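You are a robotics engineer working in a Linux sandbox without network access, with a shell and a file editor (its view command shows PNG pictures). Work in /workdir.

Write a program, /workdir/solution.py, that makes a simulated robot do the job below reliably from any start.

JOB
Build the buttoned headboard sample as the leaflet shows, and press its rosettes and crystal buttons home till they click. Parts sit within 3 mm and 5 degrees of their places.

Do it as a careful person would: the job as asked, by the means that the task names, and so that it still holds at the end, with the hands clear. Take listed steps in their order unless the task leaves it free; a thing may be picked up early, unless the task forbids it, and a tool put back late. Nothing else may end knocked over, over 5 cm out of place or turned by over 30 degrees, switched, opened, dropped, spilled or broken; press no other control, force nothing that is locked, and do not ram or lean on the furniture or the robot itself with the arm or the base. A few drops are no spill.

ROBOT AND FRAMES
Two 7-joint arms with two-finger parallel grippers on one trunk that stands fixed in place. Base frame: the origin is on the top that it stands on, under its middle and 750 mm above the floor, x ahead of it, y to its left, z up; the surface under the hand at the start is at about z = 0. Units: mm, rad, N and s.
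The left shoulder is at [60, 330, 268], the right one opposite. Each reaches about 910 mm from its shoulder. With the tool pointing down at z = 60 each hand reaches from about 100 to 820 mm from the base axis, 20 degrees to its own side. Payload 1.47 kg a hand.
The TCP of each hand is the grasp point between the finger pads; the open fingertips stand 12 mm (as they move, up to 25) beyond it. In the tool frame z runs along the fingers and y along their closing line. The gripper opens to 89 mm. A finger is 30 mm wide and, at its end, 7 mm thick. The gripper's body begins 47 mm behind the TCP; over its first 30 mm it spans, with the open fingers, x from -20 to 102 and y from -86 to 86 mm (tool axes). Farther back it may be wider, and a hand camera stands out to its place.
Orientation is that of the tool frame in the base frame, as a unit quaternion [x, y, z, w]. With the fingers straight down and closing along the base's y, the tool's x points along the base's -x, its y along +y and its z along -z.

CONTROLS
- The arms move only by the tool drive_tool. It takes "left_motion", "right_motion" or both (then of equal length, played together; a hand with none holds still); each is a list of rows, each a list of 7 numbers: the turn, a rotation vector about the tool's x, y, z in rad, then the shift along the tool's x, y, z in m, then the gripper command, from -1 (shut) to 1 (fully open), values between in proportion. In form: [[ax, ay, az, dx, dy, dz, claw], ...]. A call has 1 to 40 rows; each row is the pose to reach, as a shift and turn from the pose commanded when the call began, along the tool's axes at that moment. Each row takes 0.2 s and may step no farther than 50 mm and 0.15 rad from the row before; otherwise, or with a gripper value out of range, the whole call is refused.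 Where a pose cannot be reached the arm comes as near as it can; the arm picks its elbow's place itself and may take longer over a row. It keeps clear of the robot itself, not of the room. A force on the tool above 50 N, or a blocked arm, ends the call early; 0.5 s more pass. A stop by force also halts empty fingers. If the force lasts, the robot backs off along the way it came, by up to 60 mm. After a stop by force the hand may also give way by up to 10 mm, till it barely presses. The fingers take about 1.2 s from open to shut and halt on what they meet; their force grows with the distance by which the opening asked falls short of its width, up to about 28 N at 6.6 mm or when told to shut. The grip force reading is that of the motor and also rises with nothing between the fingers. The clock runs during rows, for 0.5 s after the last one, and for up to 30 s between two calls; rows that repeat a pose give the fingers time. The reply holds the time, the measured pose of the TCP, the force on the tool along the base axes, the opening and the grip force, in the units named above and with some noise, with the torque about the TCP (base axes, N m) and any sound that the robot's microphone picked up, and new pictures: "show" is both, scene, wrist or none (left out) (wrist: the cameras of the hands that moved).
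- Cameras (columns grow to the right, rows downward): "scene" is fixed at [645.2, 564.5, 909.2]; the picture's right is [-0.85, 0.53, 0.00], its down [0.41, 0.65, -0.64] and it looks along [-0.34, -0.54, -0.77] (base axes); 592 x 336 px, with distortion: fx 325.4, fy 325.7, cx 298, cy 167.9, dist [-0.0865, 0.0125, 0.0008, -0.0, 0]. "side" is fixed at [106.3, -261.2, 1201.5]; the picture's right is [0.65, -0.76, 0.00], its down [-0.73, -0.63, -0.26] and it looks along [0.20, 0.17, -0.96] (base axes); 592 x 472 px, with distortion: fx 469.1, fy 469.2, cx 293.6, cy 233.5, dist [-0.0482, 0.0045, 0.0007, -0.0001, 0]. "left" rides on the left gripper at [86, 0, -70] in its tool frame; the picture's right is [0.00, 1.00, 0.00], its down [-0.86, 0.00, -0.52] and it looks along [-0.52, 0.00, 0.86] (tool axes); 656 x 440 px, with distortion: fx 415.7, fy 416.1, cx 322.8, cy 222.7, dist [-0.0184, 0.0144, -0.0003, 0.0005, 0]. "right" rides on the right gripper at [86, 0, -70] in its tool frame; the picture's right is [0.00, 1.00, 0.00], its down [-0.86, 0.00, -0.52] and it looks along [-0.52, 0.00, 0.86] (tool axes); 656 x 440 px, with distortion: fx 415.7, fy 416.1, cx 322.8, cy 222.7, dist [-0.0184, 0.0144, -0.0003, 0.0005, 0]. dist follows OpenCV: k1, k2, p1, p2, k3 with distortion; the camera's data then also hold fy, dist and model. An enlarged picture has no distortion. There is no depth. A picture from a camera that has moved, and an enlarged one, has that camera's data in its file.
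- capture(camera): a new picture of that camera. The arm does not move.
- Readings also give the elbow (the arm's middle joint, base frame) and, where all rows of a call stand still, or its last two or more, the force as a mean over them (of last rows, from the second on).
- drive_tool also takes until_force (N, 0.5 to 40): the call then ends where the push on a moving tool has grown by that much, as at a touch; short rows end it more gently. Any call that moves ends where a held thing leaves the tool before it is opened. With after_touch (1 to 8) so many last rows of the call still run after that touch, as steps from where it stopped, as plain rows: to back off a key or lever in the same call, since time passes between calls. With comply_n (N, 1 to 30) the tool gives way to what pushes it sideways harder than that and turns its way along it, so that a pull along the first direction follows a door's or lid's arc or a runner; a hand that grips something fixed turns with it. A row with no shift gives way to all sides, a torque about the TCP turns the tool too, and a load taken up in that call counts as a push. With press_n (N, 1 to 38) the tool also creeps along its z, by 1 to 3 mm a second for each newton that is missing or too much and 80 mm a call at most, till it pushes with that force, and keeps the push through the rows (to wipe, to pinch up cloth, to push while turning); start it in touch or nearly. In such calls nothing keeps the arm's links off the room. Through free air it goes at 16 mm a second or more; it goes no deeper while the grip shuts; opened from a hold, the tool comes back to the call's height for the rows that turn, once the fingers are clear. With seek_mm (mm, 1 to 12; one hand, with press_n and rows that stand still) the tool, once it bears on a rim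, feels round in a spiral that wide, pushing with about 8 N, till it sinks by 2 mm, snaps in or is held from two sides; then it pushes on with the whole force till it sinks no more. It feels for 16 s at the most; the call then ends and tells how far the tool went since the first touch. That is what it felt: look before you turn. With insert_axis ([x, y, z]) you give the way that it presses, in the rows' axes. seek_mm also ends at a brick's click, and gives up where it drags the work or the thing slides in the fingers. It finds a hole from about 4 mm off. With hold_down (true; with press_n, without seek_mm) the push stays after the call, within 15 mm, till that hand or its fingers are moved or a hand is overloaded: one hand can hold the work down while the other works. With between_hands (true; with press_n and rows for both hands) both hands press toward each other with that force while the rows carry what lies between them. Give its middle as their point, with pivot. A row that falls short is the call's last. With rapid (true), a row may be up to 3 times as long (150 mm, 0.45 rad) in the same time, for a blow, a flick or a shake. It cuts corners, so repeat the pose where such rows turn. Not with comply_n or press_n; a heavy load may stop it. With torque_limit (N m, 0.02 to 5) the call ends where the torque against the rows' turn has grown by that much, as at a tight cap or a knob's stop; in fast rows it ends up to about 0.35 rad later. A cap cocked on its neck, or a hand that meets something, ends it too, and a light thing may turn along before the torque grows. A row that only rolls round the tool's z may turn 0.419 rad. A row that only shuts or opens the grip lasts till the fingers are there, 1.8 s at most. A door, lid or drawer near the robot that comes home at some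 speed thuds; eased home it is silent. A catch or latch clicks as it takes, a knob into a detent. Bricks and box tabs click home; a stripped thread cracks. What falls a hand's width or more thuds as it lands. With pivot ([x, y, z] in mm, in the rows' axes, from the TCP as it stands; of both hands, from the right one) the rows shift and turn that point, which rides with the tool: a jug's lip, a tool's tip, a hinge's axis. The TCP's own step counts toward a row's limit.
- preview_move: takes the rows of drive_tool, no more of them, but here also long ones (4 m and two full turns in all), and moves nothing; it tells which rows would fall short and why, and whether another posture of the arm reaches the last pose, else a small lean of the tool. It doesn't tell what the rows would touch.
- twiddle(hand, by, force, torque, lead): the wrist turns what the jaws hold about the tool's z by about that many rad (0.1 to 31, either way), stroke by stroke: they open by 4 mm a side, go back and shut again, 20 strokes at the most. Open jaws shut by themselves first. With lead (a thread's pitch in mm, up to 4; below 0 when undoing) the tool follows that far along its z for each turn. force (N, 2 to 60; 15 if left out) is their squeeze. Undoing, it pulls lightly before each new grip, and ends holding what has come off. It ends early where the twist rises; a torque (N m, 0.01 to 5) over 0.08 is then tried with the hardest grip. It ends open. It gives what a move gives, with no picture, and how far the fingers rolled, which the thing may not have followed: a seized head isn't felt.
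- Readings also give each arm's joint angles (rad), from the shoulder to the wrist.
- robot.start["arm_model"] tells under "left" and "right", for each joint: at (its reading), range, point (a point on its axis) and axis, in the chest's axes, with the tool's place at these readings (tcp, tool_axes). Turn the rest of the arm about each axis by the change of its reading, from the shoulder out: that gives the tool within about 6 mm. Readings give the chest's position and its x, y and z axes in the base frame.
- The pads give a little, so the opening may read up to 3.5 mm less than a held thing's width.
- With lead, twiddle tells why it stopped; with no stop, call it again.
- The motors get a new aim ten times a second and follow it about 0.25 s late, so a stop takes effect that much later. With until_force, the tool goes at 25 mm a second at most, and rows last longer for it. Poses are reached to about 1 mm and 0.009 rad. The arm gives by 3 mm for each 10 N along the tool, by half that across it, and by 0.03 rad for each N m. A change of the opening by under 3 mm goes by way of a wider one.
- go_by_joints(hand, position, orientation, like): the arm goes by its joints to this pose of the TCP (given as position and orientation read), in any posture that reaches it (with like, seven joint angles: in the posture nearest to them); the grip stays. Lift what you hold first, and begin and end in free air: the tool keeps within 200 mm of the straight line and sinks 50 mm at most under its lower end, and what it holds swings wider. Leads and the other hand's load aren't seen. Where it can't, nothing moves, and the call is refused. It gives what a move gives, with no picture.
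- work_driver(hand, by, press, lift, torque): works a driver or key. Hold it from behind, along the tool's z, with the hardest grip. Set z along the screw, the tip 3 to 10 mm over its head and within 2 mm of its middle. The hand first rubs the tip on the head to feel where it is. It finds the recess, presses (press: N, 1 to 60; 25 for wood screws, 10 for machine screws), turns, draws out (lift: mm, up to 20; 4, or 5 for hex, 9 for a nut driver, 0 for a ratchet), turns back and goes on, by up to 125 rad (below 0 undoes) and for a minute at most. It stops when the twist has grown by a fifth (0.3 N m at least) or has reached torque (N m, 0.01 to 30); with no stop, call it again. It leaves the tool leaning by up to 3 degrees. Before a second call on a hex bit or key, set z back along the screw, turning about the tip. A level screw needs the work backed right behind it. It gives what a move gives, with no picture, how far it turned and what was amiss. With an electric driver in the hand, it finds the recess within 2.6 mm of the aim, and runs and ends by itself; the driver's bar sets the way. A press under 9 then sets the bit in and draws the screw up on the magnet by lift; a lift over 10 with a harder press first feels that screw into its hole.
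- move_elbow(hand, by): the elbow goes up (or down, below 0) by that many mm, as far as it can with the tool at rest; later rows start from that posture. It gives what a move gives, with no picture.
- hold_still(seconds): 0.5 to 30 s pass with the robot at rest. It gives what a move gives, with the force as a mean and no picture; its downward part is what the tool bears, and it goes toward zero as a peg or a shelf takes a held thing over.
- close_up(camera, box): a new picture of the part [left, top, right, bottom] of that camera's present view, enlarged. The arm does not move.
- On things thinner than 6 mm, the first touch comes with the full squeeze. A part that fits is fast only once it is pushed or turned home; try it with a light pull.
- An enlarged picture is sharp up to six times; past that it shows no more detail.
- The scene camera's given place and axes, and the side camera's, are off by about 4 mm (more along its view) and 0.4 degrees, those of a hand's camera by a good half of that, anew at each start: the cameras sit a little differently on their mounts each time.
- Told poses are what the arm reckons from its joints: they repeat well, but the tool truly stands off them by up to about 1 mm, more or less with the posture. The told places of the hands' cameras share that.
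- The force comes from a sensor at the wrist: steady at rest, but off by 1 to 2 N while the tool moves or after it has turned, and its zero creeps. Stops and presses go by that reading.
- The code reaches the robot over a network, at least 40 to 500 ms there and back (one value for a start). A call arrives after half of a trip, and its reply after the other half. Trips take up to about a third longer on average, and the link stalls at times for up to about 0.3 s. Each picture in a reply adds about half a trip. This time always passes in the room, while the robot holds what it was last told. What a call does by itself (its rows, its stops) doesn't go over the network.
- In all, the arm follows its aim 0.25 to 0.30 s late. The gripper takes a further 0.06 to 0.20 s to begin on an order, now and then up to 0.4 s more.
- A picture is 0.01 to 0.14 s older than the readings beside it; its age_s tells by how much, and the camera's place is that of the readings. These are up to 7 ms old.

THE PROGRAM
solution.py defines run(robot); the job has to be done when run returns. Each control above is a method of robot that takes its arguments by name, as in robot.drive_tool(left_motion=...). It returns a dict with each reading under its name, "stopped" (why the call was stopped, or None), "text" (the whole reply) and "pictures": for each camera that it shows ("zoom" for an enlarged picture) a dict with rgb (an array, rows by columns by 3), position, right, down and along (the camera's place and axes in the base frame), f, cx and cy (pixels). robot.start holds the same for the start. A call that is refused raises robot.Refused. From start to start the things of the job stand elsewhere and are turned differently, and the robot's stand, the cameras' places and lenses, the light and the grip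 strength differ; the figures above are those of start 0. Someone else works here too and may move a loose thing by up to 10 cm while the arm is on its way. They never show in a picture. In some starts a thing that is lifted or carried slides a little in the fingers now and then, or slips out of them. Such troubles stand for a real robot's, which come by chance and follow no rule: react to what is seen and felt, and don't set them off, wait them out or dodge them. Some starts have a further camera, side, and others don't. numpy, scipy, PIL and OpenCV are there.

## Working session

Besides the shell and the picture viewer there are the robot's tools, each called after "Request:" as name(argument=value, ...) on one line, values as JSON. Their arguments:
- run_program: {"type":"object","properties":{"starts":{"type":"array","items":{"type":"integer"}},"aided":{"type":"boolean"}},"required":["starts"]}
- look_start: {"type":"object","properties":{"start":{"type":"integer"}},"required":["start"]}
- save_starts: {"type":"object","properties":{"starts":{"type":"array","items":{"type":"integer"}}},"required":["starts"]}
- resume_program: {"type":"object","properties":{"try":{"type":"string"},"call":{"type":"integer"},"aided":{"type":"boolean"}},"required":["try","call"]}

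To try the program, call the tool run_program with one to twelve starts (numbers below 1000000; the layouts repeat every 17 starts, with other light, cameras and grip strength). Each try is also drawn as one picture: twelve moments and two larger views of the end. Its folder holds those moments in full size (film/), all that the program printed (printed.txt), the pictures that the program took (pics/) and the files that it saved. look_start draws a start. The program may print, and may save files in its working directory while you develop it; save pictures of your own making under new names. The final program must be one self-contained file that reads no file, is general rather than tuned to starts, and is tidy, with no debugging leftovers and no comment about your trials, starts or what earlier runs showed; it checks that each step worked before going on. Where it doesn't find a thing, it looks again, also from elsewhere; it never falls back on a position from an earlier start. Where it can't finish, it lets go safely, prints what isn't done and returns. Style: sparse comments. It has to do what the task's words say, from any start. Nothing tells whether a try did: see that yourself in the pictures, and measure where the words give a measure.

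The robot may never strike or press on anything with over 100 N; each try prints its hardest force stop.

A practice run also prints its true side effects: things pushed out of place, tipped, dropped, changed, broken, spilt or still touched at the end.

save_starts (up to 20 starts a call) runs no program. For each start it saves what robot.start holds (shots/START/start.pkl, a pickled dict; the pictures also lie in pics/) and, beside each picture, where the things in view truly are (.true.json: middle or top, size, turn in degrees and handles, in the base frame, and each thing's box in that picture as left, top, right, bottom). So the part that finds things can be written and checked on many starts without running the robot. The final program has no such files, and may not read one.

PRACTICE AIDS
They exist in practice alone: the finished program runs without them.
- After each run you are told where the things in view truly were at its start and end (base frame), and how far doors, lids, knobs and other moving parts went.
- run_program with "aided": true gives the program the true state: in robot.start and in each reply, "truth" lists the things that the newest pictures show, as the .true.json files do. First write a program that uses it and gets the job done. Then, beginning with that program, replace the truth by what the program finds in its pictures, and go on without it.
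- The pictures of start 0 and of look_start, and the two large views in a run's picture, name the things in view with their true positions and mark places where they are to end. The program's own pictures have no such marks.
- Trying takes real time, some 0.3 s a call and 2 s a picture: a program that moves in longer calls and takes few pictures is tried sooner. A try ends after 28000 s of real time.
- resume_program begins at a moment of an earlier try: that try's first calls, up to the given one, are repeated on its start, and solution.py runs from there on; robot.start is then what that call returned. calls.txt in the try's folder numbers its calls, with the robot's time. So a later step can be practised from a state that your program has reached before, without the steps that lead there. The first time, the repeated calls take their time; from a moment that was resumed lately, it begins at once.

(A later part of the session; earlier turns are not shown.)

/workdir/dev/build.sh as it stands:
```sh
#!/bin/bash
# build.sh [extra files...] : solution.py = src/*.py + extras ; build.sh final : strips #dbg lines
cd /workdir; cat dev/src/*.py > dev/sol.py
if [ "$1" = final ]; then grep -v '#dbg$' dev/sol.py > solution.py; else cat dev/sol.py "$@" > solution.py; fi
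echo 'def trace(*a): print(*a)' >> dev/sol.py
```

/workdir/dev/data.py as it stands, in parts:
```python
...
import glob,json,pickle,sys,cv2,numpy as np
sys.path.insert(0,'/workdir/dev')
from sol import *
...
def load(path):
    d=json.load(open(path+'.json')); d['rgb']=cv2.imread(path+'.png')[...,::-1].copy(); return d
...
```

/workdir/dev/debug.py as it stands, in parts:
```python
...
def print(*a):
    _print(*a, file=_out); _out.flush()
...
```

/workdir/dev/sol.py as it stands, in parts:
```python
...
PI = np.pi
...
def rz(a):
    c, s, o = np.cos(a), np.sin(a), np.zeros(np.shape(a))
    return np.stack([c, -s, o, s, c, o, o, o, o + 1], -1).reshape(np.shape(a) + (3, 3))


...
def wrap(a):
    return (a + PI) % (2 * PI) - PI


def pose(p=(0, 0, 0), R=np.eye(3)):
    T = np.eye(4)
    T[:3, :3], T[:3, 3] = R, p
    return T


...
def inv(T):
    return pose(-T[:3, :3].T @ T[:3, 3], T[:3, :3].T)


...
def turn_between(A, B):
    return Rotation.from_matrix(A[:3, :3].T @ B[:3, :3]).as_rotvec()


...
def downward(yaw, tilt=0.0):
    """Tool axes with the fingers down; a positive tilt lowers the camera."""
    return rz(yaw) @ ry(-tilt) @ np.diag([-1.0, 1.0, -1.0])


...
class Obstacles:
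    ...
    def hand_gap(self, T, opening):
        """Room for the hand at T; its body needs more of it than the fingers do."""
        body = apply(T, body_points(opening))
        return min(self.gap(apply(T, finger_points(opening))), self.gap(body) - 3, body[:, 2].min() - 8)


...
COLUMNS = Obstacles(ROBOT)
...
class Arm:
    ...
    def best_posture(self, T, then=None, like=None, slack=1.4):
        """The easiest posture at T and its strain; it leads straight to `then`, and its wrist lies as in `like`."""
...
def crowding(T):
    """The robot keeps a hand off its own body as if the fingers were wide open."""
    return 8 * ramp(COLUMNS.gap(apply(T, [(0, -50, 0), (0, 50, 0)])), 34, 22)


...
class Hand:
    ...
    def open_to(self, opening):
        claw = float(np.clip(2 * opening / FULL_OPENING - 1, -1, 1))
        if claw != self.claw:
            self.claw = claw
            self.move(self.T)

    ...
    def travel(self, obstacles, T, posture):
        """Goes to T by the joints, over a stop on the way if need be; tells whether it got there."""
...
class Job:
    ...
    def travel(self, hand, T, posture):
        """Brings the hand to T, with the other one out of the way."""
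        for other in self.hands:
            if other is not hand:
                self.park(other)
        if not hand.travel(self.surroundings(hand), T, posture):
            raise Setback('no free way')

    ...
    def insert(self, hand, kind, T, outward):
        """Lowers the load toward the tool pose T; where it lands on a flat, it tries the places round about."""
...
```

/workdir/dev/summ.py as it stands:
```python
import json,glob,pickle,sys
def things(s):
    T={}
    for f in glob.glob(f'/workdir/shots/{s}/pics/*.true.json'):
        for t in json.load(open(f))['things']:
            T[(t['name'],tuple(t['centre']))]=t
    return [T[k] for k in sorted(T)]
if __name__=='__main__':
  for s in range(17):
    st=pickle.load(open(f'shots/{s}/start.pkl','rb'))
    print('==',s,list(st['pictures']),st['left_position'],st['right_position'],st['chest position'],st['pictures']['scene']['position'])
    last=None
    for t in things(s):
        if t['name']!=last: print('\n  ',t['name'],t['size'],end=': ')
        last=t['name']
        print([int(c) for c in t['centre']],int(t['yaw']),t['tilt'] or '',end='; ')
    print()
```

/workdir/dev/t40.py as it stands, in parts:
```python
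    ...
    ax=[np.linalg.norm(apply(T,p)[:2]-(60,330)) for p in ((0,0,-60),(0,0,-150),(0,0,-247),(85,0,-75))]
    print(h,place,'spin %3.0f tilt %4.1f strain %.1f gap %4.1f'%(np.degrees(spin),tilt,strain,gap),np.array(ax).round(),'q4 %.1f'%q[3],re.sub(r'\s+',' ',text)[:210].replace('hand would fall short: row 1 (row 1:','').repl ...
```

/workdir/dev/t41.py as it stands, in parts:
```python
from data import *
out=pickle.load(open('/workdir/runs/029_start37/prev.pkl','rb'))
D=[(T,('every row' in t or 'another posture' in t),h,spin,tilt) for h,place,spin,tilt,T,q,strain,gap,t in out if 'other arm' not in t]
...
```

View /workdir/runs/030_start54/film.png

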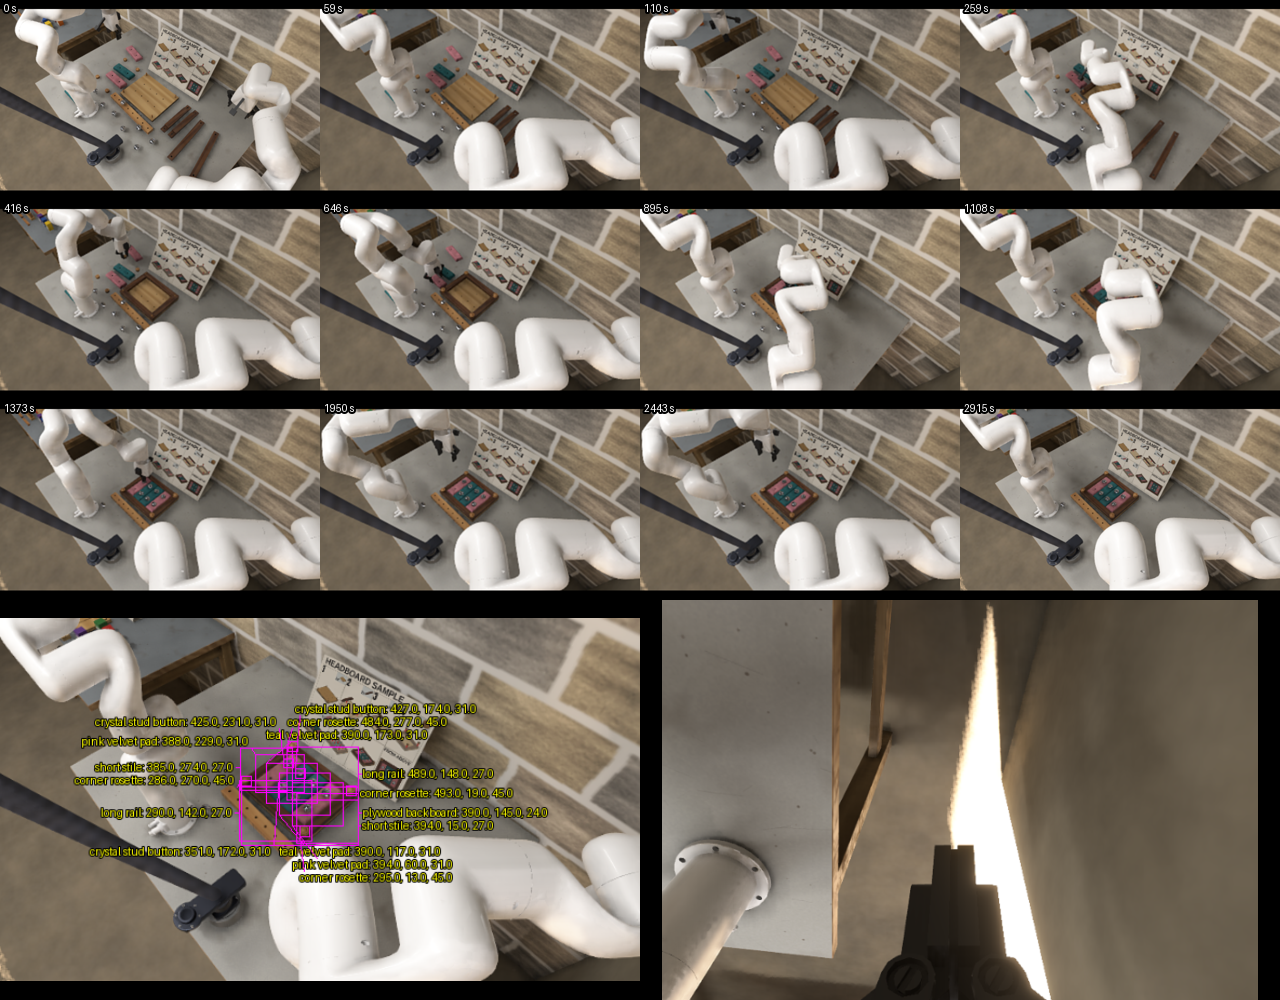

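```bash
cd /workdir; cat dev/x_prev.py; ls runs/029_start37; cut -c1-330 runs/029_start37/trace.txt | head -60; grep -h -B3 -A8 'pick.*button \[13[0-9]\.. 2[67]' runs/02[0-4]_start3/trace.txt | grep -e pick -e preview -e 'at grasp' -e refused| cut -c1-240 | head -30
```

```text
def run(robot):
    job = Job(robot); out = []
    for place in ((135, 271), (160, 393)):
        part = Part('button', flat(*place))
        for hand in job.hands[:1 + (place[1] < 300)]:
            for spin, tilt in product(np.arange(12) * PI / 6, np.arange(-3, 4) * 0.3):
                R = downward(spin, tilt); T = pose(part.middle + R @ (0, 0, 5.5 + abs(tilt) * 2 - fingertip(30)), R)
                q, strain = hand.arm.best_posture(way_out(T)[-1], T)
                gap = COLUMNS.hand_gap(T, 46)
                if gap < -3 or strain > 8: continue
                row = inv(hand.T) @ T
                text = robot.preview_move(**{hand.name + '_motion': [[*Rotation.from_matrix(row[:3, :3]).as_rotvec().tolist(), *(row[:3, 3] / 1000).tolist(), 0.03]]})['text']
                out.append((hand.name, place, spin, tilt, T, q, strain, gap, text))
    pickle.dump(out, open('prev.pkl', 'wb'))
calls.txt
film
film.png
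pics
prev.pkl
printed.txt
solution.py
trace.txt
[652] refused [335.2 827.  319.6] [-2.5 -0.7  1.3  2.3 -1.4 -0.1  1.3] [167.7 400.6 160. ] [-1.6 -0.6  0.7  2.7 -2.8 -1.1  2.7]
[652] pick left button [134.5 272.9  40.2] cost 4.6 tilt 0.30 lean 0.00 30.0 46.0 [ 1.8 -0.5 -0.9  2.7  2.8 -1.1 -2.6]
[659] at grasp [-0.5 -0.  -0.3]
```

```bash
cd /workdir/dev; cat > /tmp/p.py <<'E'
import sys; sys.path.insert(0,'/workdir/dev')
from data import *
import re
out=pickle.load(open('/workdir/runs/029_start37/prev.pkl','rb'))
for h,place,spin,tilt,T,q,strain,gap,text in out:
    if place[1]>300: continue
    print(h[0],'%4.0f %5.1f'%(np.degrees(spin),tilt),'gap %5.1f crowd %.1f strain %.1f'%(gap,crowding(T),strain),q, re.sub(r'.*?(every row|would fall)',r'\1',text.replace('\n',' '))[:230].replace('would fall short: row 1 (row 1: ','').replace("the arm would meet the robot's body",'BODY'))
E
python3 /tmp/p.py | cut -c1-260; python3 - <<'E'
import pickle
st=pickle.load(open('/workdir/shots/0/start.pkl','rb')); print(st['text'][:1500]); print(st['arm_model']['left'])
E
```

```text
l    0  -0.9 gap   1.2 crowd 7.3 strain 1.5 [ 0.63  0.39 -0.52  2.33 -2.91 -1.39 -0.1 ] BODY; short by 24.0 mm and 0.052 rad; no clear posture reaches the last pose from here; it does with the tool turned by [0.227, 0.367, -0.297] rad about the base axes)
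l   90   0.9 gap  -2.8 crowd 8.0 strain 0.0 [ 1.37 -0.27 -0.04  2.64 -0.19  1.66 -0.16] BODY; short by 223.0 mm and 0.977 rad; no clear posture reaches the last pose from here; it does with the tool turned by [0.0, 0.332, 0.419] rad about the base axes)
l  120   0.3 gap   6.6 crowd 3.2 strain 1.8 [ 1.97 -0.54 -0.84  2.7   2.78 -1.16 -2.72] BODY; short by 207.0 mm and 1.117 rad; another posture of the arm reaches the last pose)
l  120   0.6 gap   7.0 crowd 0.1 strain 0.3 [ 0.92 -0.59 -0.01  2.77 -0.08  1.55 -0.1 ] BODY; short by 244.0 mm and 1.344 rad; another posture of the arm reaches the last pose)
l  120   0.9 gap  -1.0 crowd 0.0 strain 0.0 [ 1.07 -0.19 -0.13  2.57 -0.09  1.67 -0.05] BODY; short by 262.0 mm and 1.466 rad; another posture of the arm reaches the last pose)
l  150   0.3 gap  12.8 crowd 0.0 strain 1.9 [-0.54 -0.54  0.86  2.68 -2.81 -1.15  2.62] joint 2, 7 at its end (1 is at the shoulder); short by 212.0 mm and 1.431 rad; another posture of the arm reaches the last pose)
l  150   0.6 gap  13.3 crowd 0.0 strain 0.2 [ 0.6  -0.57 -0.02  2.76  0.02  1.55  0.05] joint 2, 7 at its end (1 is at the shoulder); short by 223.0 mm and 1.518 rad; another posture of the arm reaches the last pose)
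l  150   0.9 gap  -1.0 crowd 0.0 strain 0.0 [ 0.73 -0.18 -0.17  2.55  0.02  1.67  0.05] BODY; short by 244.0 mm and 1.676 rad; another posture of the arm reaches the last pose)
l  180   0.3 gap  -0.6 crowd 8.0 strain 1.9 [-0.8  -0.56  0.85  2.69 -2.73 -1.2   2.83] joint 2, 7 at its end (1 is at the shoulder); short by 227.0 mm and 1.85 rad; no clear posture reaches the last pose from here)
l  180   0.6 gap  -0.2 crowd 8.0 strain 0.4 [ 0.27 -0.63 -0.04  2.8   0.11  1.55  0.21] joint 2, 7 at its end (1 is at the shoulder); short by 233.0 mm and 1.902 rad; no clear posture reaches the last pose from here)
l  180   0.9 gap  -1.0 crowd 7.3 strain 1.3 [-0.84 -0.42  1.    2.59  0.31  1.73 -0.16] joint 2, 7 at its end (1 is at the shoulder); short by 238.0 mm and 1.937 rad; no clear posture reaches the last pose from here; it does with the tool turned by [0.332, 0.0
l  270  -0.9 gap  -2.8 crowd 8.0 strain 0.9 [ 0.59 -0.37  0.74  2.65 -0.06  1.62  2.78] BODY; short by 79.0 mm and 0.349 rad; no clear posture reaches the last pose from here; it does with the tool turned by [0.0, 0.332, 0.419] rad about the base axes)
l  300  -0.9 gap   8.6 crowd 0.0 strain 1.7 [ 0.48  0.42  0.54  2.29  2.95 -1.4   0.16] every row is in reach
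l  330  -0.9 gap  14.8 crowd 0.0 strain 2.0 [ 1.14  0.47 -0.68  2.27 -2.97 -1.41 -0.26] every row is in reach
r    0  -0.9 gap   1.2 crowd 7.3 strain 0.0 [ 1.12  0.94 -0.1   1.01  0.84  1.72 -2.2 ] joint 7 at its end (1 is at the shoulder); short by 336.0 mm and 0.367 rad; no clear posture reaches the last pose from here; it does with the tool turned by [0.227, 0.367,
r   90   0.9 gap  -2.8 crowd 8.0 strain 0.2 [ 1.65  0.26 -0.42  2.49 -0.62 -0.57 -2.72] BODY; short by 18.0 mm and 0.035 rad; no clear posture reaches the last pose from here; it does with the tool turned by [0.0, 0.332, 0.401] rad about the base axes)
r  120   0.3 gap   6.6 crowd 3.2 strain 0.0 [ 1.41  0.32 -0.04  1.9   0.32  0.71  2.2 ] the arm would meet the other arm; short by 12.0 mm and 0.035 rad; no clear posture reaches the last pose from here; it does with the tool turned by [0.07, 0.244, 0.052] rad
r  120   0.6 gap   7.0 crowd 0.1 strain 0.0 [ 1.45  0.23 -0.13  2.11  0.93  0.55  1.62] every row is in reach
r  120   0.9 gap  -1.0 crowd 0.0 strain 0.6 [0.72 0.23 0.55 2.21 1.43 0.53 1.05] every row is in reach
r  150   0.3 gap  12.8 crowd 0.0 strain 0.0 [ 1.39  0.43 -0.08  1.7   0.4   0.96  1.62] the arm would meet the other arm; short by 18.0 mm and 0.052 rad; no clear posture reaches the last pose from here; it does with the tool turned by [0.209, -0.122, -0.07] r
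r  150   0.6 gap  13.3 crowd 0.0 strain 0.0 [ 1.33  0.43 -0.16  1.77  0.8   1.02  1.26] every row is in reach
r  150   0.9 gap  -1.0 crowd 0.0 strain 0.0 [ 1.14  0.48 -0.08  1.78  1.07  1.17  0.99] every row is in reach
r  180   0.3 gap  -0.6 crowd 8.0 strain 0.0 [ 1.36  0.58 -0.08  1.43  0.35  1.24  1.15] the arm would meet the other arm; short by 31.0 mm and 0.122 rad; no clear posture reaches the last pose from here)
r  180   0.6 gap  -0.2 crowd 8.0 strain 0.0 [1.14 0.73 0.07 1.25 0.51 1.42 1.05] BODY; short by 19.0 mm and 0.07 rad; no clear posture reaches the last pose from here)
r  180   0.9 gap  -1.0 crowd 7.3 strain 0.0 [ 1.12  0.94 -0.1   1.01  0.84  1.72  0.94] BODY; short by 16.0 mm and 0.052 rad; no clear posture reaches the last pose from here; it does with the tool turned by [0.332, 0.0, -0.419] rad about the base axes)
r  270  -0.9 gap  -2.8 crowd 8.0 strain 0.0 [ 1.26  0.23  0.02  2.51 -0.45 -0.53  0.21] joint 7 at its end (1 is at the shoulder); short by 556.0 mm and 1.204 rad; no clear posture reaches the last pose from here; it does with the tool turned by [0.0, 0.332, 0
r  300  -0.9 gap   8.6 crowd 0.0 strain 0.6 [ 0.72  0.23  0.55  2.21  1.43  0.53 -2.09] joint 7 at its end (1 is at the shoulder); short by 498.0 mm and 0.855 rad; another posture of the arm reaches the last pose)
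r  330  -0.9 gap  14.8 crowd 0.0 strain 0.0 [ 1.14  0.48 -0.08  1.78  1.07  1.17 -2.15] joint 7 at its end (1 is at the shoulder); short by 425.0 mm and 0.559 rad; another posture of the arm reaches the last pose)
clock: 0.0
left_position: [379.3, 97.2, 340.1]
left_orientation: [-0.001, 1.0, 0.0, 0.0]
left_ft_force: [0.0, 0.0, 0.0]
left_ft_torque: [0.0, 0.0, 0.0]
left_opening: 88.8
left_finger_force: 0.1
left_joint angles: [0.75, -0.283, -0.101, 2.009, -0.028, 1.414, -2.484]
left_elbow: [40.1, 354.9, 563.9]
right_position: [373.6, -273.4, 349.2]
right_orientation: [0.0, 1.0, 0.0, 0.001]
right_ft_force: [0.0, 0.0, 0.0]
right_ft_torque: [0.0, 0.0, 0.0]
right_opening: 88.8
right_finger_force: 0.0
right_joint angles: [1.276, -0.808, -0.691, 2.159, -0.482, 1.651, -2.428]
right_elbow: [38.9, -516.0, 500.0]
chest position: [-0.1, 0.1, 268.1]
chest axes: [[1.0, 0.0004, 0.0], [-0.0004, 1.0, 0.0], [0.0, 0.0, 1.0]]
{'at': [0.74979, -0.28274, -0.10175, 2.00922, -0.02862, 1.41389, -2.48413], 'range': [[-3.05433, 3.05433], [-2.02458, 2.05949], [-3.05433, 3.05433], [-0.05236, 3.15905], [-3.05433, 3.05433], [-1.65806, 3.10669], [-3.05433, 3.05433]], 'point': [[60.0, 330.0, 0.0], [60.0, 330.0, 0.0], [0.2, 385.7, 281.4], [40.5, 355.4, 296.0], [319.4, 143.3, 319.0], [319.4, 143.3, 319.0], [379.6, 96.9, 222.0]], 'axis': [[0.0, 0.0, -1.0], [0.6815, 0.7318, 0.0], [0.2042, -0.1902, -0.9603], [0.6066, 0.7945, -0.0284], [-0.7824, 0.6029, 0.1563], [0.6104, 0.7921, -0.0001], [0.0001, 0.0, 1.0]], 'slides': [False, False, False, False, False, False, False], 'tcp': [379.6, 96.9, 72.2], 'tool_axes': [[-1.0, -0.0009, 0.0001], [-0.0009, 1.0, 0.0], [-0.0001, 0.0, -1.0]]}
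```

```bash
cd /workdir; sed -n '588,596p;626,645p' runs/030_start54/calls.txt | cut -c1-400; grep -c . runs/030_start54/calls.txt; grep -rh -i "refus" runs/0*/printed.txt runs/0*/trace.txt | grep -v '^\[[0-9]*\] refused \[' | cut -c1-260 | sort | uniq -c | sort -rn | head
```

```text
588 1258.8 s drive_tool
589 1262.9 s drive_tool
590 1278.8 s go_by_joints
591 1282.3 s go_by_joints
592 1301.8 s go_by_joints
593 1303.3 s drive_tool
594 1303.5 s capture
595 1305.2 s preview_move
596 1318.8 s go_by_joints
626 1378.0 s drive_tool
627 1387.0 s go_by_joints
628 1412.3 s go_by_joints
629 1415.9 s go_by_joints
630 1435.4 s go_by_joints
631 1441.7 s go_by_joints
632 1443.4 s drive_tool
633 1443.6 s capture
634 1444.9 s preview_move
635 1476.4 s drive_tool
636 1480.5 s go_by_joints
637 1512.9 s go_by_joints
638 1544.7 s go_by_joints
639 1575.9 s go_by_joints
640 1607.2 s go_by_joints
641 1638.4 s go_by_joints
642 1669.6 s go_by_joints
643 1700.8 s go_by_joints
644 1732.0 s go_by_joints
645 1763.3 s go_by_joints
683
      1 REFUSED [180. 330. 130.] [ 0.21 -0.57 -0.13  2.86  3.05 -0.86 -2.98] it found no way there; nothing moved
      1 REFUSED [164. 330. 130.] [ 0.25 -0.66 -0.14  2.9   3.03 -0.89 -2.93] it found no way there; nothing moved
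      1 REFUSED [ 87.82 229.79 130.  ] [ 1.55 -0.66 -0.14  2.9   3.03 -0.89 -2.93] it found no way there; nothing moved
      1 REFUSED [ 56.29 456.95 130.  ] [-1.39 -0.54 -0.14  2.84  3.05 -0.85 -2.98] it found no way there; nothing moved
      1 REFUSED [ 56.29 456.95 130.  ] [-1.39 -0.54 -0.13  2.84  3.05 -0.85  1.73] it found no way there; nothing moved
```

```bash
cd /workdir/dev; cat > x_guard.py <<'E'

def run(robot):
    import time
    job = Job(robot); out = []; rng = np.random.default_rng(int(abs(robot.start['left_position'][0]) * 10)); t0 = time.time()
    for hand in job.hands:
        hand.open_to(46)
    for hand, column, count in ((job.hands[0], (60, 330), 50), (job.hands[1], (60, 330), 22), (job.hands[1], (0, 0), 14)):
        n = 0
        while n < count:
            bearing = rng.uniform(-1.3, 1.3) if hand.name == 'left' or not column[0] else rng.uniform(-1.3, -0.3)
            spin, tilt = rng.uniform(-PI, PI), rng.choice([0, 0.15, 0.3, 0.45, 0.6, 0.75, 0.9, -0.3, -0.6, -0.9])
            R, out_ = downward(spin, tilt), rz(bearing)[:, 0]
            if R[:, 2] @ out_ > 0.15: continue
            at = lambda d, z: pose(np.array([*column, z]) + d * out_, R)
            near = next((d for d in range(80, 200, 5) if COLUMNS.hand_gap(at(d, 40), 46) > 3), None)
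            if near is None or near > 150: continue
            q, strain = hand.arm.best_posture(at(near + 70, 190), at(near + 20, 40))
            if strain > 4: continue
            try:
                job.travel(hand, at(near + 70, 190), q)
            except Setback:
                continue
            n += 1
            for z in (20, 45, 80, 160):
                opening = rng.choice([46, 46, 46, 0, 89]); poses = [at(near + 70 - 3.0 * k, z) for k in range(40)]
                rows = [np.r_[turn_between(hand.T, T), (inv(hand.T) @ T)[:3, 3] / 1000, 2 * opening / 89 - 1].tolist() for T in poses]
                text = robot.preview_move(**{hand.name + '_motion': rows})['text']
                out.append((hand.name, column, bearing, spin, tilt, z, opening, hand.joints, job.hands[hand is job.hands[0]].joints, poses, text))
            pickle.dump(out, open('guard.pkl', 'wb'))
    print('done', time.time() - t0)
E
cd ..; bash dev/build.sh dev/debug.py dev/x_guard.py
```

```text
(no output)
```

Request:
run_program(starts=[3,4], aided=true)

```text
start 3: the program ran to its end; ended at 474 s after 462 calls; force stops 0; side effects: none; picture: runs/031_start3/film.png
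truly, at the start (base frame, mm): plywood backboard middle [390.0, 145.0, 24.0], turned -88.0 degrees; short stile middle [399.0, -83.0, 9.0], turned 0.0 degrees; long rail middle [348.0, -336.0, 9.0], turned 13.0 degrees; short stile middle [404.0, -136.0, 9.0], turned 180.0 degrees; long rail middle [341.0, -215.0, 9.0], turned -176.0 degrees; pink velvet pad middle [320.0, 400.0, 13.0], turned 1.0 degrees; teal velvet pad middle [46.0, 472.0, 13.0], turned -177.0 degrees; teal velvet pad middle [403.0, 422.0, 13.0], turned 5.0 degrees; pink velvet pad middle [571.0, 518.0, 13.0], turned 170.0 degrees; corner rosette middle [223.0, 364.0, 9.0], turned 43.0 degrees; corner rosette middle [482.0, 511.0, 9.0], turned 37.0 degrees; corner rosette middle [483.0, 370.0, 9.0], turned 127.0 degrees; corner rosette middle [244.0, 511.0, 9.0], turned -2.0 degrees; crystal stud button middle [160.0, 393.0, 25.0], turned -52.0 degrees; crystal stud button middle [148.0, 176.0, 25.0], turned 40.0 degrees; crystal stud button middle [230.0, 196.0, 31.0], turned 90.0 degrees
truly, at the end (base frame, mm): plywood backboard middle [390.0, 145.0, 24.0], turned -88.0 degrees; short stile middle [399.0, -83.0, 9.0], turned 0.0 degrees; long rail middle [348.0, -336.0, 9.0], turned 13.0 degrees; short stile middle [404.0, -136.0, 9.0], turned 180.0 degrees; long rail middle [341.0, -215.0, 9.0], turned -176.0 degrees; pink velvet pad middle [320.0, 400.0, 13.0], turned 1.0 degrees; teal velvet pad middle [46.0, 472.0, 13.0], turned -177.0 degrees; teal velvet pad middle [403.0, 422.0, 13.0], turned 5.0 degrees; pink velvet pad middle [571.0, 518.0, 13.0], turned 170.0 degrees; corner rosette middle [223.0, 364.0, 9.0], turned 43.0 degrees; corner rosette middle [482.0, 511.0, 9.0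], turned 37.0 degrees; corner rosette middle [483.0, 370.0, 9.0], turned 127.0 degrees; corner rosette middle [244.0, 511.0, 9.0], turned -2.0 degrees; crystal stud button middle [160.0, 393.0, 25.0], turned -52.0 degrees; crystal stud button middle [148.0, 176.0, 25.0], turned 40.0 degrees; crystal stud button middle [230.0, 196.0, 31.0], turned 90.0 degrees

start 4: the program ran to its end; ended at 432 s after 452 calls; force stops 0; side effects: none; picture: runs/031_start4/film.png
truly, at the start (base frame, mm): plywood backboard middle [454.0, 7.0, 24.0], turned -95.0 degrees; short stile middle [441.0, -196.0, 9.0], turned -6.0 degrees; long rail middle [431.0, -330.0, 9.0], turned -178.0 degrees; short stile middle [466.0, -263.0, 9.0], turned -2.0 degrees; long rail middle [452.0, -389.0, 9.0], turned 2.0 degrees; pink velvet pad middle [364.0, 305.0, 13.0], turned -6.0 degrees; teal velvet pad middle [187.0, 209.0, 13.0], turned -12.0 degrees; teal velvet pad middle [509.0, 263.0, 13.0], turned 175.0 degrees; pink velvet pad middle [656.0, 305.0, 13.0], turned 174.0 degrees; corner rosette middle [446.0, 456.0, 9.0], turned -20.0 degrees; corner rosette middle [555.0, 424.0, 9.0], turned -35.0 degrees; corner rosette middle [278.0, 272.0, 9.0], turned 20.0 degrees; corner rosette middle [317.0, 529.0, 9.0], turned -75.0 degrees; crystal stud button middle [288.0, 141.0, 31.0], turned 89.0 degrees; crystal stud button middle [172.0, -91.0, 25.0], turned -177.0 degrees; crystal stud button middle [215.0, -140.0, 25.0], turned 4.0 degrees
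truly, at the end (base frame, mm): plywood backboard middle [454.0, 7.0, 24.0], turned -95.0 degrees; short stile middle [441.0, -196.0, 9.0], turned -6.0 degrees; long rail middle [431.0, -330.0, 9.0], turned -178.0 degrees; short stile middle [466.0, -263.0, 9.0], turned -2.0 degrees; long rail middle [452.0, -389.0, 9.0], turned 2.0 degrees; pink velvet pad middle [364.0, 305.0, 13.0], turned -6.0 degrees; teal velvet pad middle [187.0, 209.0, 13.0], turned -12.0 degrees; teal velvet pad middle [509.0, 263.0, 13.0], turned 175.0 degrees; pink velvet pad middle [656.0, 305.0, 13.0], turned 174.0 degrees; corner rosette middle [446.0, 456.0, 9.0], turned -20.0 degrees; corner rosette middle [555.0, 424.0, 9.0], turned -35.0 degrees; corner rosette middle [278.0, 272.0, 9.0], turned 20.0 degrees; corner rosette middle [317.0, 529.0, 9.0], turned -75.0 degrees; crystal stud button middle [288.0, 141.0, 31.0], turned 89.0 degrees; crystal stud button middle [172.0, -91.0, 25.0], turned -177.0 degrees; crystal stud button middle [215.0, -140.0, 25.0], turned 4.0 degrees
```

```bash
cd /workdir/dev; cat > /tmp/p.py <<'E'
import sys; sys.path.insert(0,'/workdir/dev')
from data import *
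import re
out=sum((pickle.load(open(f'/workdir/runs/031_start{k}/guard.pkl','rb')) for k in (3,4)),[])
print(len(out))
for o in out[:32]+out[200:212]+out[290:300]:
    h,col,b,spin,tilt,z,op,q,q2,poses,text=o
    print(h[0],col,'b%4.0f rel%5.0f t%5.2f z%3d o%2d'%(np.degrees(b),np.degrees(wrap(spin-b)),tilt,z,op),text.replace('\n',' ').replace("the arm would meet the robot's body",'BODY').replace('hand would fall short: ','')[:170])
E
python3 /tmp/p.py | cut -c1-230
```

```text
688
l (60, 330) b -58 rel   42 t 0.00 z 20 o89 left row 16, 17, 18, 19, 20, 21, 22, 23, 24, 25, 26, 27, 28, 29, 30, 31, 32, 33, 34, 35, 36, 37, 38, 39, 40 (row 16: BODY; short by 3.0 mm and 0.0 rad; no clear posture r
l (60, 330) b -58 rel   42 t 0.00 z 45 o46 left row 35, 36, 37, 38, 39, 40 (row 35: BODY; short by 6.0 mm and 0.0 rad; no clear posture reaches the last pose from here)
l (60, 330) b -58 rel   42 t 0.00 z 80 o46 left row 34, 35, 36, 37, 38, 39, 40 (row 34: BODY; short by 3.0 mm and 0.0 rad; no clear posture reaches the last pose from here)
l (60, 330) b -58 rel   42 t 0.00 z160 o46 left row 23, 24, 25, 26, 27, 28, 29, 30, 31, 32, 33, 34, 35, 36, 37, 38, 39, 40 (row 23: BODY; short by 5.0 mm and 0.0 rad; no clear posture reaches the last pose from he
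l (60, 330) b   7 rel -138 t 0.45 z 20 o46 left row 26, 27, 28, 29, 30, 31, 32, 33, 34, 35, 36, 37, 38, 39, 40 (row 26: BODY; short by 3.0 mm and 0.0 rad; no clear posture reaches the last pose from here)
l (60, 330) b   7 rel -138 t 0.45 z 45 o46 left row 23, 24, 25, 26, 27, 28, 29, 30, 31, 32, 33, 34, 35, 36, 37, 38, 39, 40 (row 23: BODY; short by 5.0 mm and 0.0 rad; no clear posture reaches the last pose from he
l (60, 330) b   7 rel -138 t 0.45 z 80 o46 left row 22, 23, 24, 25, 26, 27, 28, 29, 30, 31, 32, 33, 34, 35, 36, 37, 38, 39, 40 (row 22: BODY; short by 3.0 mm and 0.0 rad; no clear posture reaches the last pose fro
l (60, 330) b   7 rel -138 t 0.45 z160 o 0 left row 26, 27, 28, 29, 30, 31, 32, 33, 34, 35, 36, 37, 38, 39, 40 (row 26: BODY; short by 5.0 mm and 0.0 rad; no clear posture reaches the last pose from here)
l (60, 330) b  48 rel  -89 t 0.00 z 20 o46 left row 13, 14, 15, 16, 17, 18, 19, 20, 21, 22, 23, 24, 25, 26, 27, 28, 29, 30, 31, 32, 33, 34, 35, 36, 37, 38, 39, 40 (row 13: BODY; short by 3.0 mm and 0.0 rad; no cle
l (60, 330) b  48 rel  -89 t 0.00 z 45 o46 left row 22, 23, 24, 25, 26, 27, 28, 29, 30, 31, 32, 33, 34, 35, 36, 37, 38, 39, 40 (row 22: BODY; short by 5.0 mm and 0.0 rad; no clear posture reaches the last pose fro
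l (60, 330) b  48 rel  -89 t 0.00 z 80 o89 left row 23, 24, 25, 26, 27, 28, 29, 30, 31, 32, 33, 34, 35, 36, 37, 38, 39, 40 (row 23: BODY; short by 5.0 mm and 0.0 rad; no clear posture reaches the last pose from he
l (60, 330) b  48 rel  -89 t 0.00 z160 o89 left row 25, 26, 27, 28, 29, 30, 31, 32, 33, 34, 35, 36, 37, 38, 39, 40 (row 25: BODY; short by 5.0 mm and 0.0 rad; no clear posture reaches the last pose from here)
l (60, 330) b -52 rel  -91 t-0.60 z 20 o46 left row 24, 25, 26, 27, 28, 29, 30, 31, 32, 33, 34, 35, 36, 37, 38, 39, 40 (row 24: BODY; short by 4.0 mm and 0.0 rad; no clear posture reaches the last pose from here)
l (60, 330) b -52 rel  -91 t-0.60 z 45 o89 left row 24, 25, 26, 27, 28, 29, 30, 31, 32, 33, 34, 35, 36, 37, 38, 39, 40 (row 24: BODY; short by 4.0 mm and 0.0 rad; no clear posture reaches the last pose from here)
l (60, 330) b -52 rel  -91 t-0.60 z 80 o46 left row 28, 29, 30, 31, 32, 33, 34, 35, 36, 37, 38, 39, 40 (row 28: BODY; short by 5.0 mm and 0.0 rad; no clear posture reaches the last pose from here)
l (60, 330) b -52 rel  -91 t-0.60 z160 o46 left row 26, 27, 28, 29, 30, 31, 32, 33, 34, 35, 36, 37, 38, 39, 40 (row 26: BODY; short by 3.0 mm and 0.0 rad; no clear posture reaches the last pose from here)
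l (60, 330) b  33 rel  -92 t 0.75 z 20 o 0 left row 23, 24, 25, 26, 27, 28, 29, 30, 31, 32, 33, 34, 35, 36, 37, 38, 39, 40 (row 23: BODY; short by 5.0 mm and 0.0 rad; no clear posture reaches the last pose from he
l (60, 330) b  33 rel  -92 t 0.75 z 45 o46 left row 23, 24, 25, 26, 27, 28, 29, 30, 31, 32, 33, 34, 35, 36, 37, 38, 39, 40 (row 23: BODY; short by 5.0 mm and 0.0 rad; no clear posture reaches the last pose from he
l (60, 330) b  33 rel  -92 t 0.75 z 80 o46 left row 25, 26, 27, 28, 29, 30, 31, 32, 33, 34, 35, 36, 37, 38, 39, 40 (row 25: BODY; short by 5.0 mm and 0.0 rad; no clear posture reaches the last pose from here)
l (60, 330) b  33 rel  -92 t 0.75 z160 o46 left row 26, 27, 28, 29, 30, 31, 32, 33, 34, 35, 36, 37, 38, 39, 40 (row 26: BODY; short by 6.0 mm and 0.0 rad; no clear posture reaches the last pose from here)
l (60, 330) b  71 rel -132 t 0.00 z 20 o46 left row 33, 34, 35, 36, 37, 38, 39, 40 (row 33: BODY; short by 4.0 mm and 0.0 rad; no clear posture reaches the last pose from here)
l (60, 330) b  71 rel -132 t 0.00 z 45 o46 left row 33, 34, 35, 36, 37, 38, 39, 40 (row 33: BODY; short by 5.0 mm and 0.0 rad; no clear posture reaches the last pose from here)
l (60, 330) b  71 rel -132 t 0.00 z 80 o46 left row 33, 34, 35, 36, 37, 38, 39, 40 (row 33: BODY; short by 5.0 mm and 0.0 rad; no clear posture reaches the last pose from here)
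l (60, 330) b  71 rel -132 t 0.00 z160 o46 left row 31, 32, 33, 34, 35, 36, 37, 38, 39, 40 (row 31: BODY; short by 6.0 mm and 0.0 rad; no clear posture reaches the last pose from here)
l (60, 330) b -44 rel  -52 t 0.00 z 20 o46 left row 28, 29, 30, 31, 32, 33, 34, 35, 36, 37, 38, 39, 40 (row 28: BODY; short by 4.0 mm and 0.0 rad; no clear posture reaches the last pose from here)
l (60, 330) b -44 rel  -52 t 0.00 z 45 o89 left row 32, 33, 34, 35, 36, 37, 38, 39, 40 (row 32: BODY; short by 5.0 mm and 0.0 rad; no clear posture reaches the last pose from here)
l (60, 330) b -44 rel  -52 t 0.00 z 80 o89 left row 32, 33, 34, 35, 36, 37, 38, 39, 40 (row 32: BODY; short by 5.0 mm and 0.0 rad; no clear posture reaches the last pose from here)
l (60, 330) b -44 rel  -52 t 0.00 z160 o 0 left row 30, 31, 32, 33, 34, 35, 36, 37, 38, 39, 40 (row 30: BODY; short by 3.0 mm and 0.0 rad; no clear posture reaches the last pose from here)
l (60, 330) b -66 rel  -49 t 0.00 z 20 o46 left row 30, 31, 32, 33, 34, 35, 36, 37, 38, 39, 40 (row 30: BODY; short by 5.0 mm and 0.0 rad; no clear posture reaches the last pose from here)
l (60, 330) b -66 rel  -49 t 0.00 z 45 o46 left row 33, 34, 35, 36, 37, 38, 39, 40 (row 33: BODY; short by 5.0 mm and 0.0 rad; no clear posture reaches the last pose from here)
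l (60, 330) b -66 rel  -49 t 0.00 z 80 o46 left row 32, 33, 34, 35, 36, 37, 38, 39, 40 (row 32: BODY; short by 3.0 mm and 0.0 rad; no clear posture reaches the last pose from here)
l (60, 330) b -66 rel  -49 t 0.00 z160 o89 left row 32, 33, 34, 35, 36, 37, 38, 39, 40 (row 32: BODY; short by 6.0 mm and 0.0 rad; no clear posture reaches the last pose from here)
r (60, 330) b -64 rel   94 t 0.15 z 20 o46 right row 23, 24, 25, 26, 27, 28, 29, 30, 31, 32, 33, 34, 35, 36, 37, 38, 39, 40 (row 23: BODY; short by 4.0 mm and 0.0 rad; no clear posture reaches the last pose from h
r (60, 330) b -64 rel   94 t 0.15 z 45 o89 right row 25, 26, 27, 28, 29, 30, 31, 32, 33, 34, 35, 36, 37, 38, 39, 40 (row 25: BODY; short by 6.0 mm and 0.0 rad; no clear posture reaches the last pose from here)
r (60, 330) b -64 rel   94 t 0.15 z 80 o89 right row 27, 28, 29, 30, 31, 32, 33, 34, 35, 36, 37, 38, 39, 40 (row 27: BODY; short by 6.0 mm and 0.0 rad; no clear posture reaches the last pose from here)
r (60, 330) b -64 rel   94 t 0.15 z160 o46 right row 25, 26, 27, 28, 29, 30, 31, 32, 33, 34, 35, 36, 37, 38, 39, 40 (row 25: the arm would meet the other arm; short by 5.0 mm and 0.0 rad; no clear posture reaches 
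r (60, 330) b -65 rel   54 t-0.30 z 20 o46 right row 26, 27, 28, 29, 30, 31, 32, 33, 34, 35, 36, 37, 38, 39, 40 (row 26: BODY; short by 5.0 mm and 0.0 rad; no clear posture reaches the last pose from here)
r (60, 330) b -65 rel   54 t-0.30 z 45 o89 right row 26, 27, 28, 29, 30, 31, 32, 33, 34, 35, 36, 37, 38, 39, 40 (row 26: BODY; short by 4.0 mm and 0.0 rad; no clear posture reaches the last pose from here)
r (60, 330) b -65 rel   54 t-0.30 z 80 o46 right row 29, 30, 31, 32, 33, 34, 35, 36, 37, 38, 39, 40 (row 29: BODY; short by 5.0 mm and 0.0 rad; no clear posture reaches the last pose from here)
r (60, 330) b -65 rel   54 t-0.30 z160 o46 right row 28, 29, 30, 31, 32, 33, 34, 35, 36, 37, 38, 39, 40 (row 28: the arm would meet the other arm; short by 4.0 mm and 0.0 rad; no clear posture reaches the last pos
r (60, 330) b -67 rel -119 t 0.30 z 20 o46 right row 25, 26, 27, 28, 29, 30, 31, 32, 33, 34, 35, 36, 37, 38, 39, 40 (row 25: BODY; short by 3.0 mm and 0.0 rad; no clear posture reaches the last pose from here)
r (60, 330) b -67 rel -119 t 0.30 z 45 o 0 right row 26, 27, 28, 29, 30, 31, 32, 33, 34, 35, 36, 37, 38, 39, 40 (row 26: BODY; short by 5.0 mm and 0.0 rad; no clear posture reaches the last pose from here)
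r (60, 330) b -67 rel -119 t 0.30 z 80 o46 right row 30, 31, 32, 33, 34, 35, 36, 37, 38, 39, 40 (row 30: BODY; short by 5.0 mm and 0.0 rad; no clear posture reaches the last pose from here)
r (60, 330) b -67 rel -119 t 0.30 z160 o46 right row 28, 29, 30, 31, 32, 33, 34, 35, 36, 37, 38, 39, 40 (row 28: the arm would meet the other arm; short by 5.0 mm and 0.0 rad; no clear posture reaches the last pos
r (0, 0) b -29 rel -118 t 0.00 z 80 o46 every row is in reach
r (0, 0) b -29 rel -118 t 0.00 z160 o46 every row is in reach
r (0, 0) b   2 rel  141 t 0.60 z 20 o89 right row 29, 30, 31, 32, 33, 34, 35, 36, 37, 38, 39, 40 (row 29: BODY; short by 5.0 mm and 0.0 rad; no clear posture reaches the last pose from here)
r (0, 0) b   2 rel  141 t 0.60 z 45 o46 right row 25, 26, 27, 28, 29, 30, 31, 32, 33, 34, 35, 36, 37, 38, 39, 40 (row 25: BODY; short by 4.0 mm and 0.0 rad; no clear posture reaches the last pose from here)
r (0, 0) b   2 rel  141 t 0.60 z 80 o46 right row 32, 33, 34, 35, 36, 37, 38, 39, 40 (row 32: BODY; short by 5.0 mm and 0.0 rad; no clear posture reaches the last pose from here)
r (0, 0) b   2 rel  141 t 0.60 z160 o89 every row is in reach
r (0, 0) b  -3 rel -172 t 0.00 z 20 o89 right row 39, 40 (row 39: BODY; short by 3.0 mm and 0.0 rad; no clear posture reaches the last pose from here; it does with the tool turned by [-0.192, 0.175, 0.0] rad ab
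r (0, 0) b  -3 rel -172 t 0.00 z 45 o46 every row is in reach
r (0, 0) b  -3 rel -172 t 0.00 z 80 o46 every row is in reach
r (0, 0) b  -3 rel -172 t 0.00 z160 o46 every row is in reach
```

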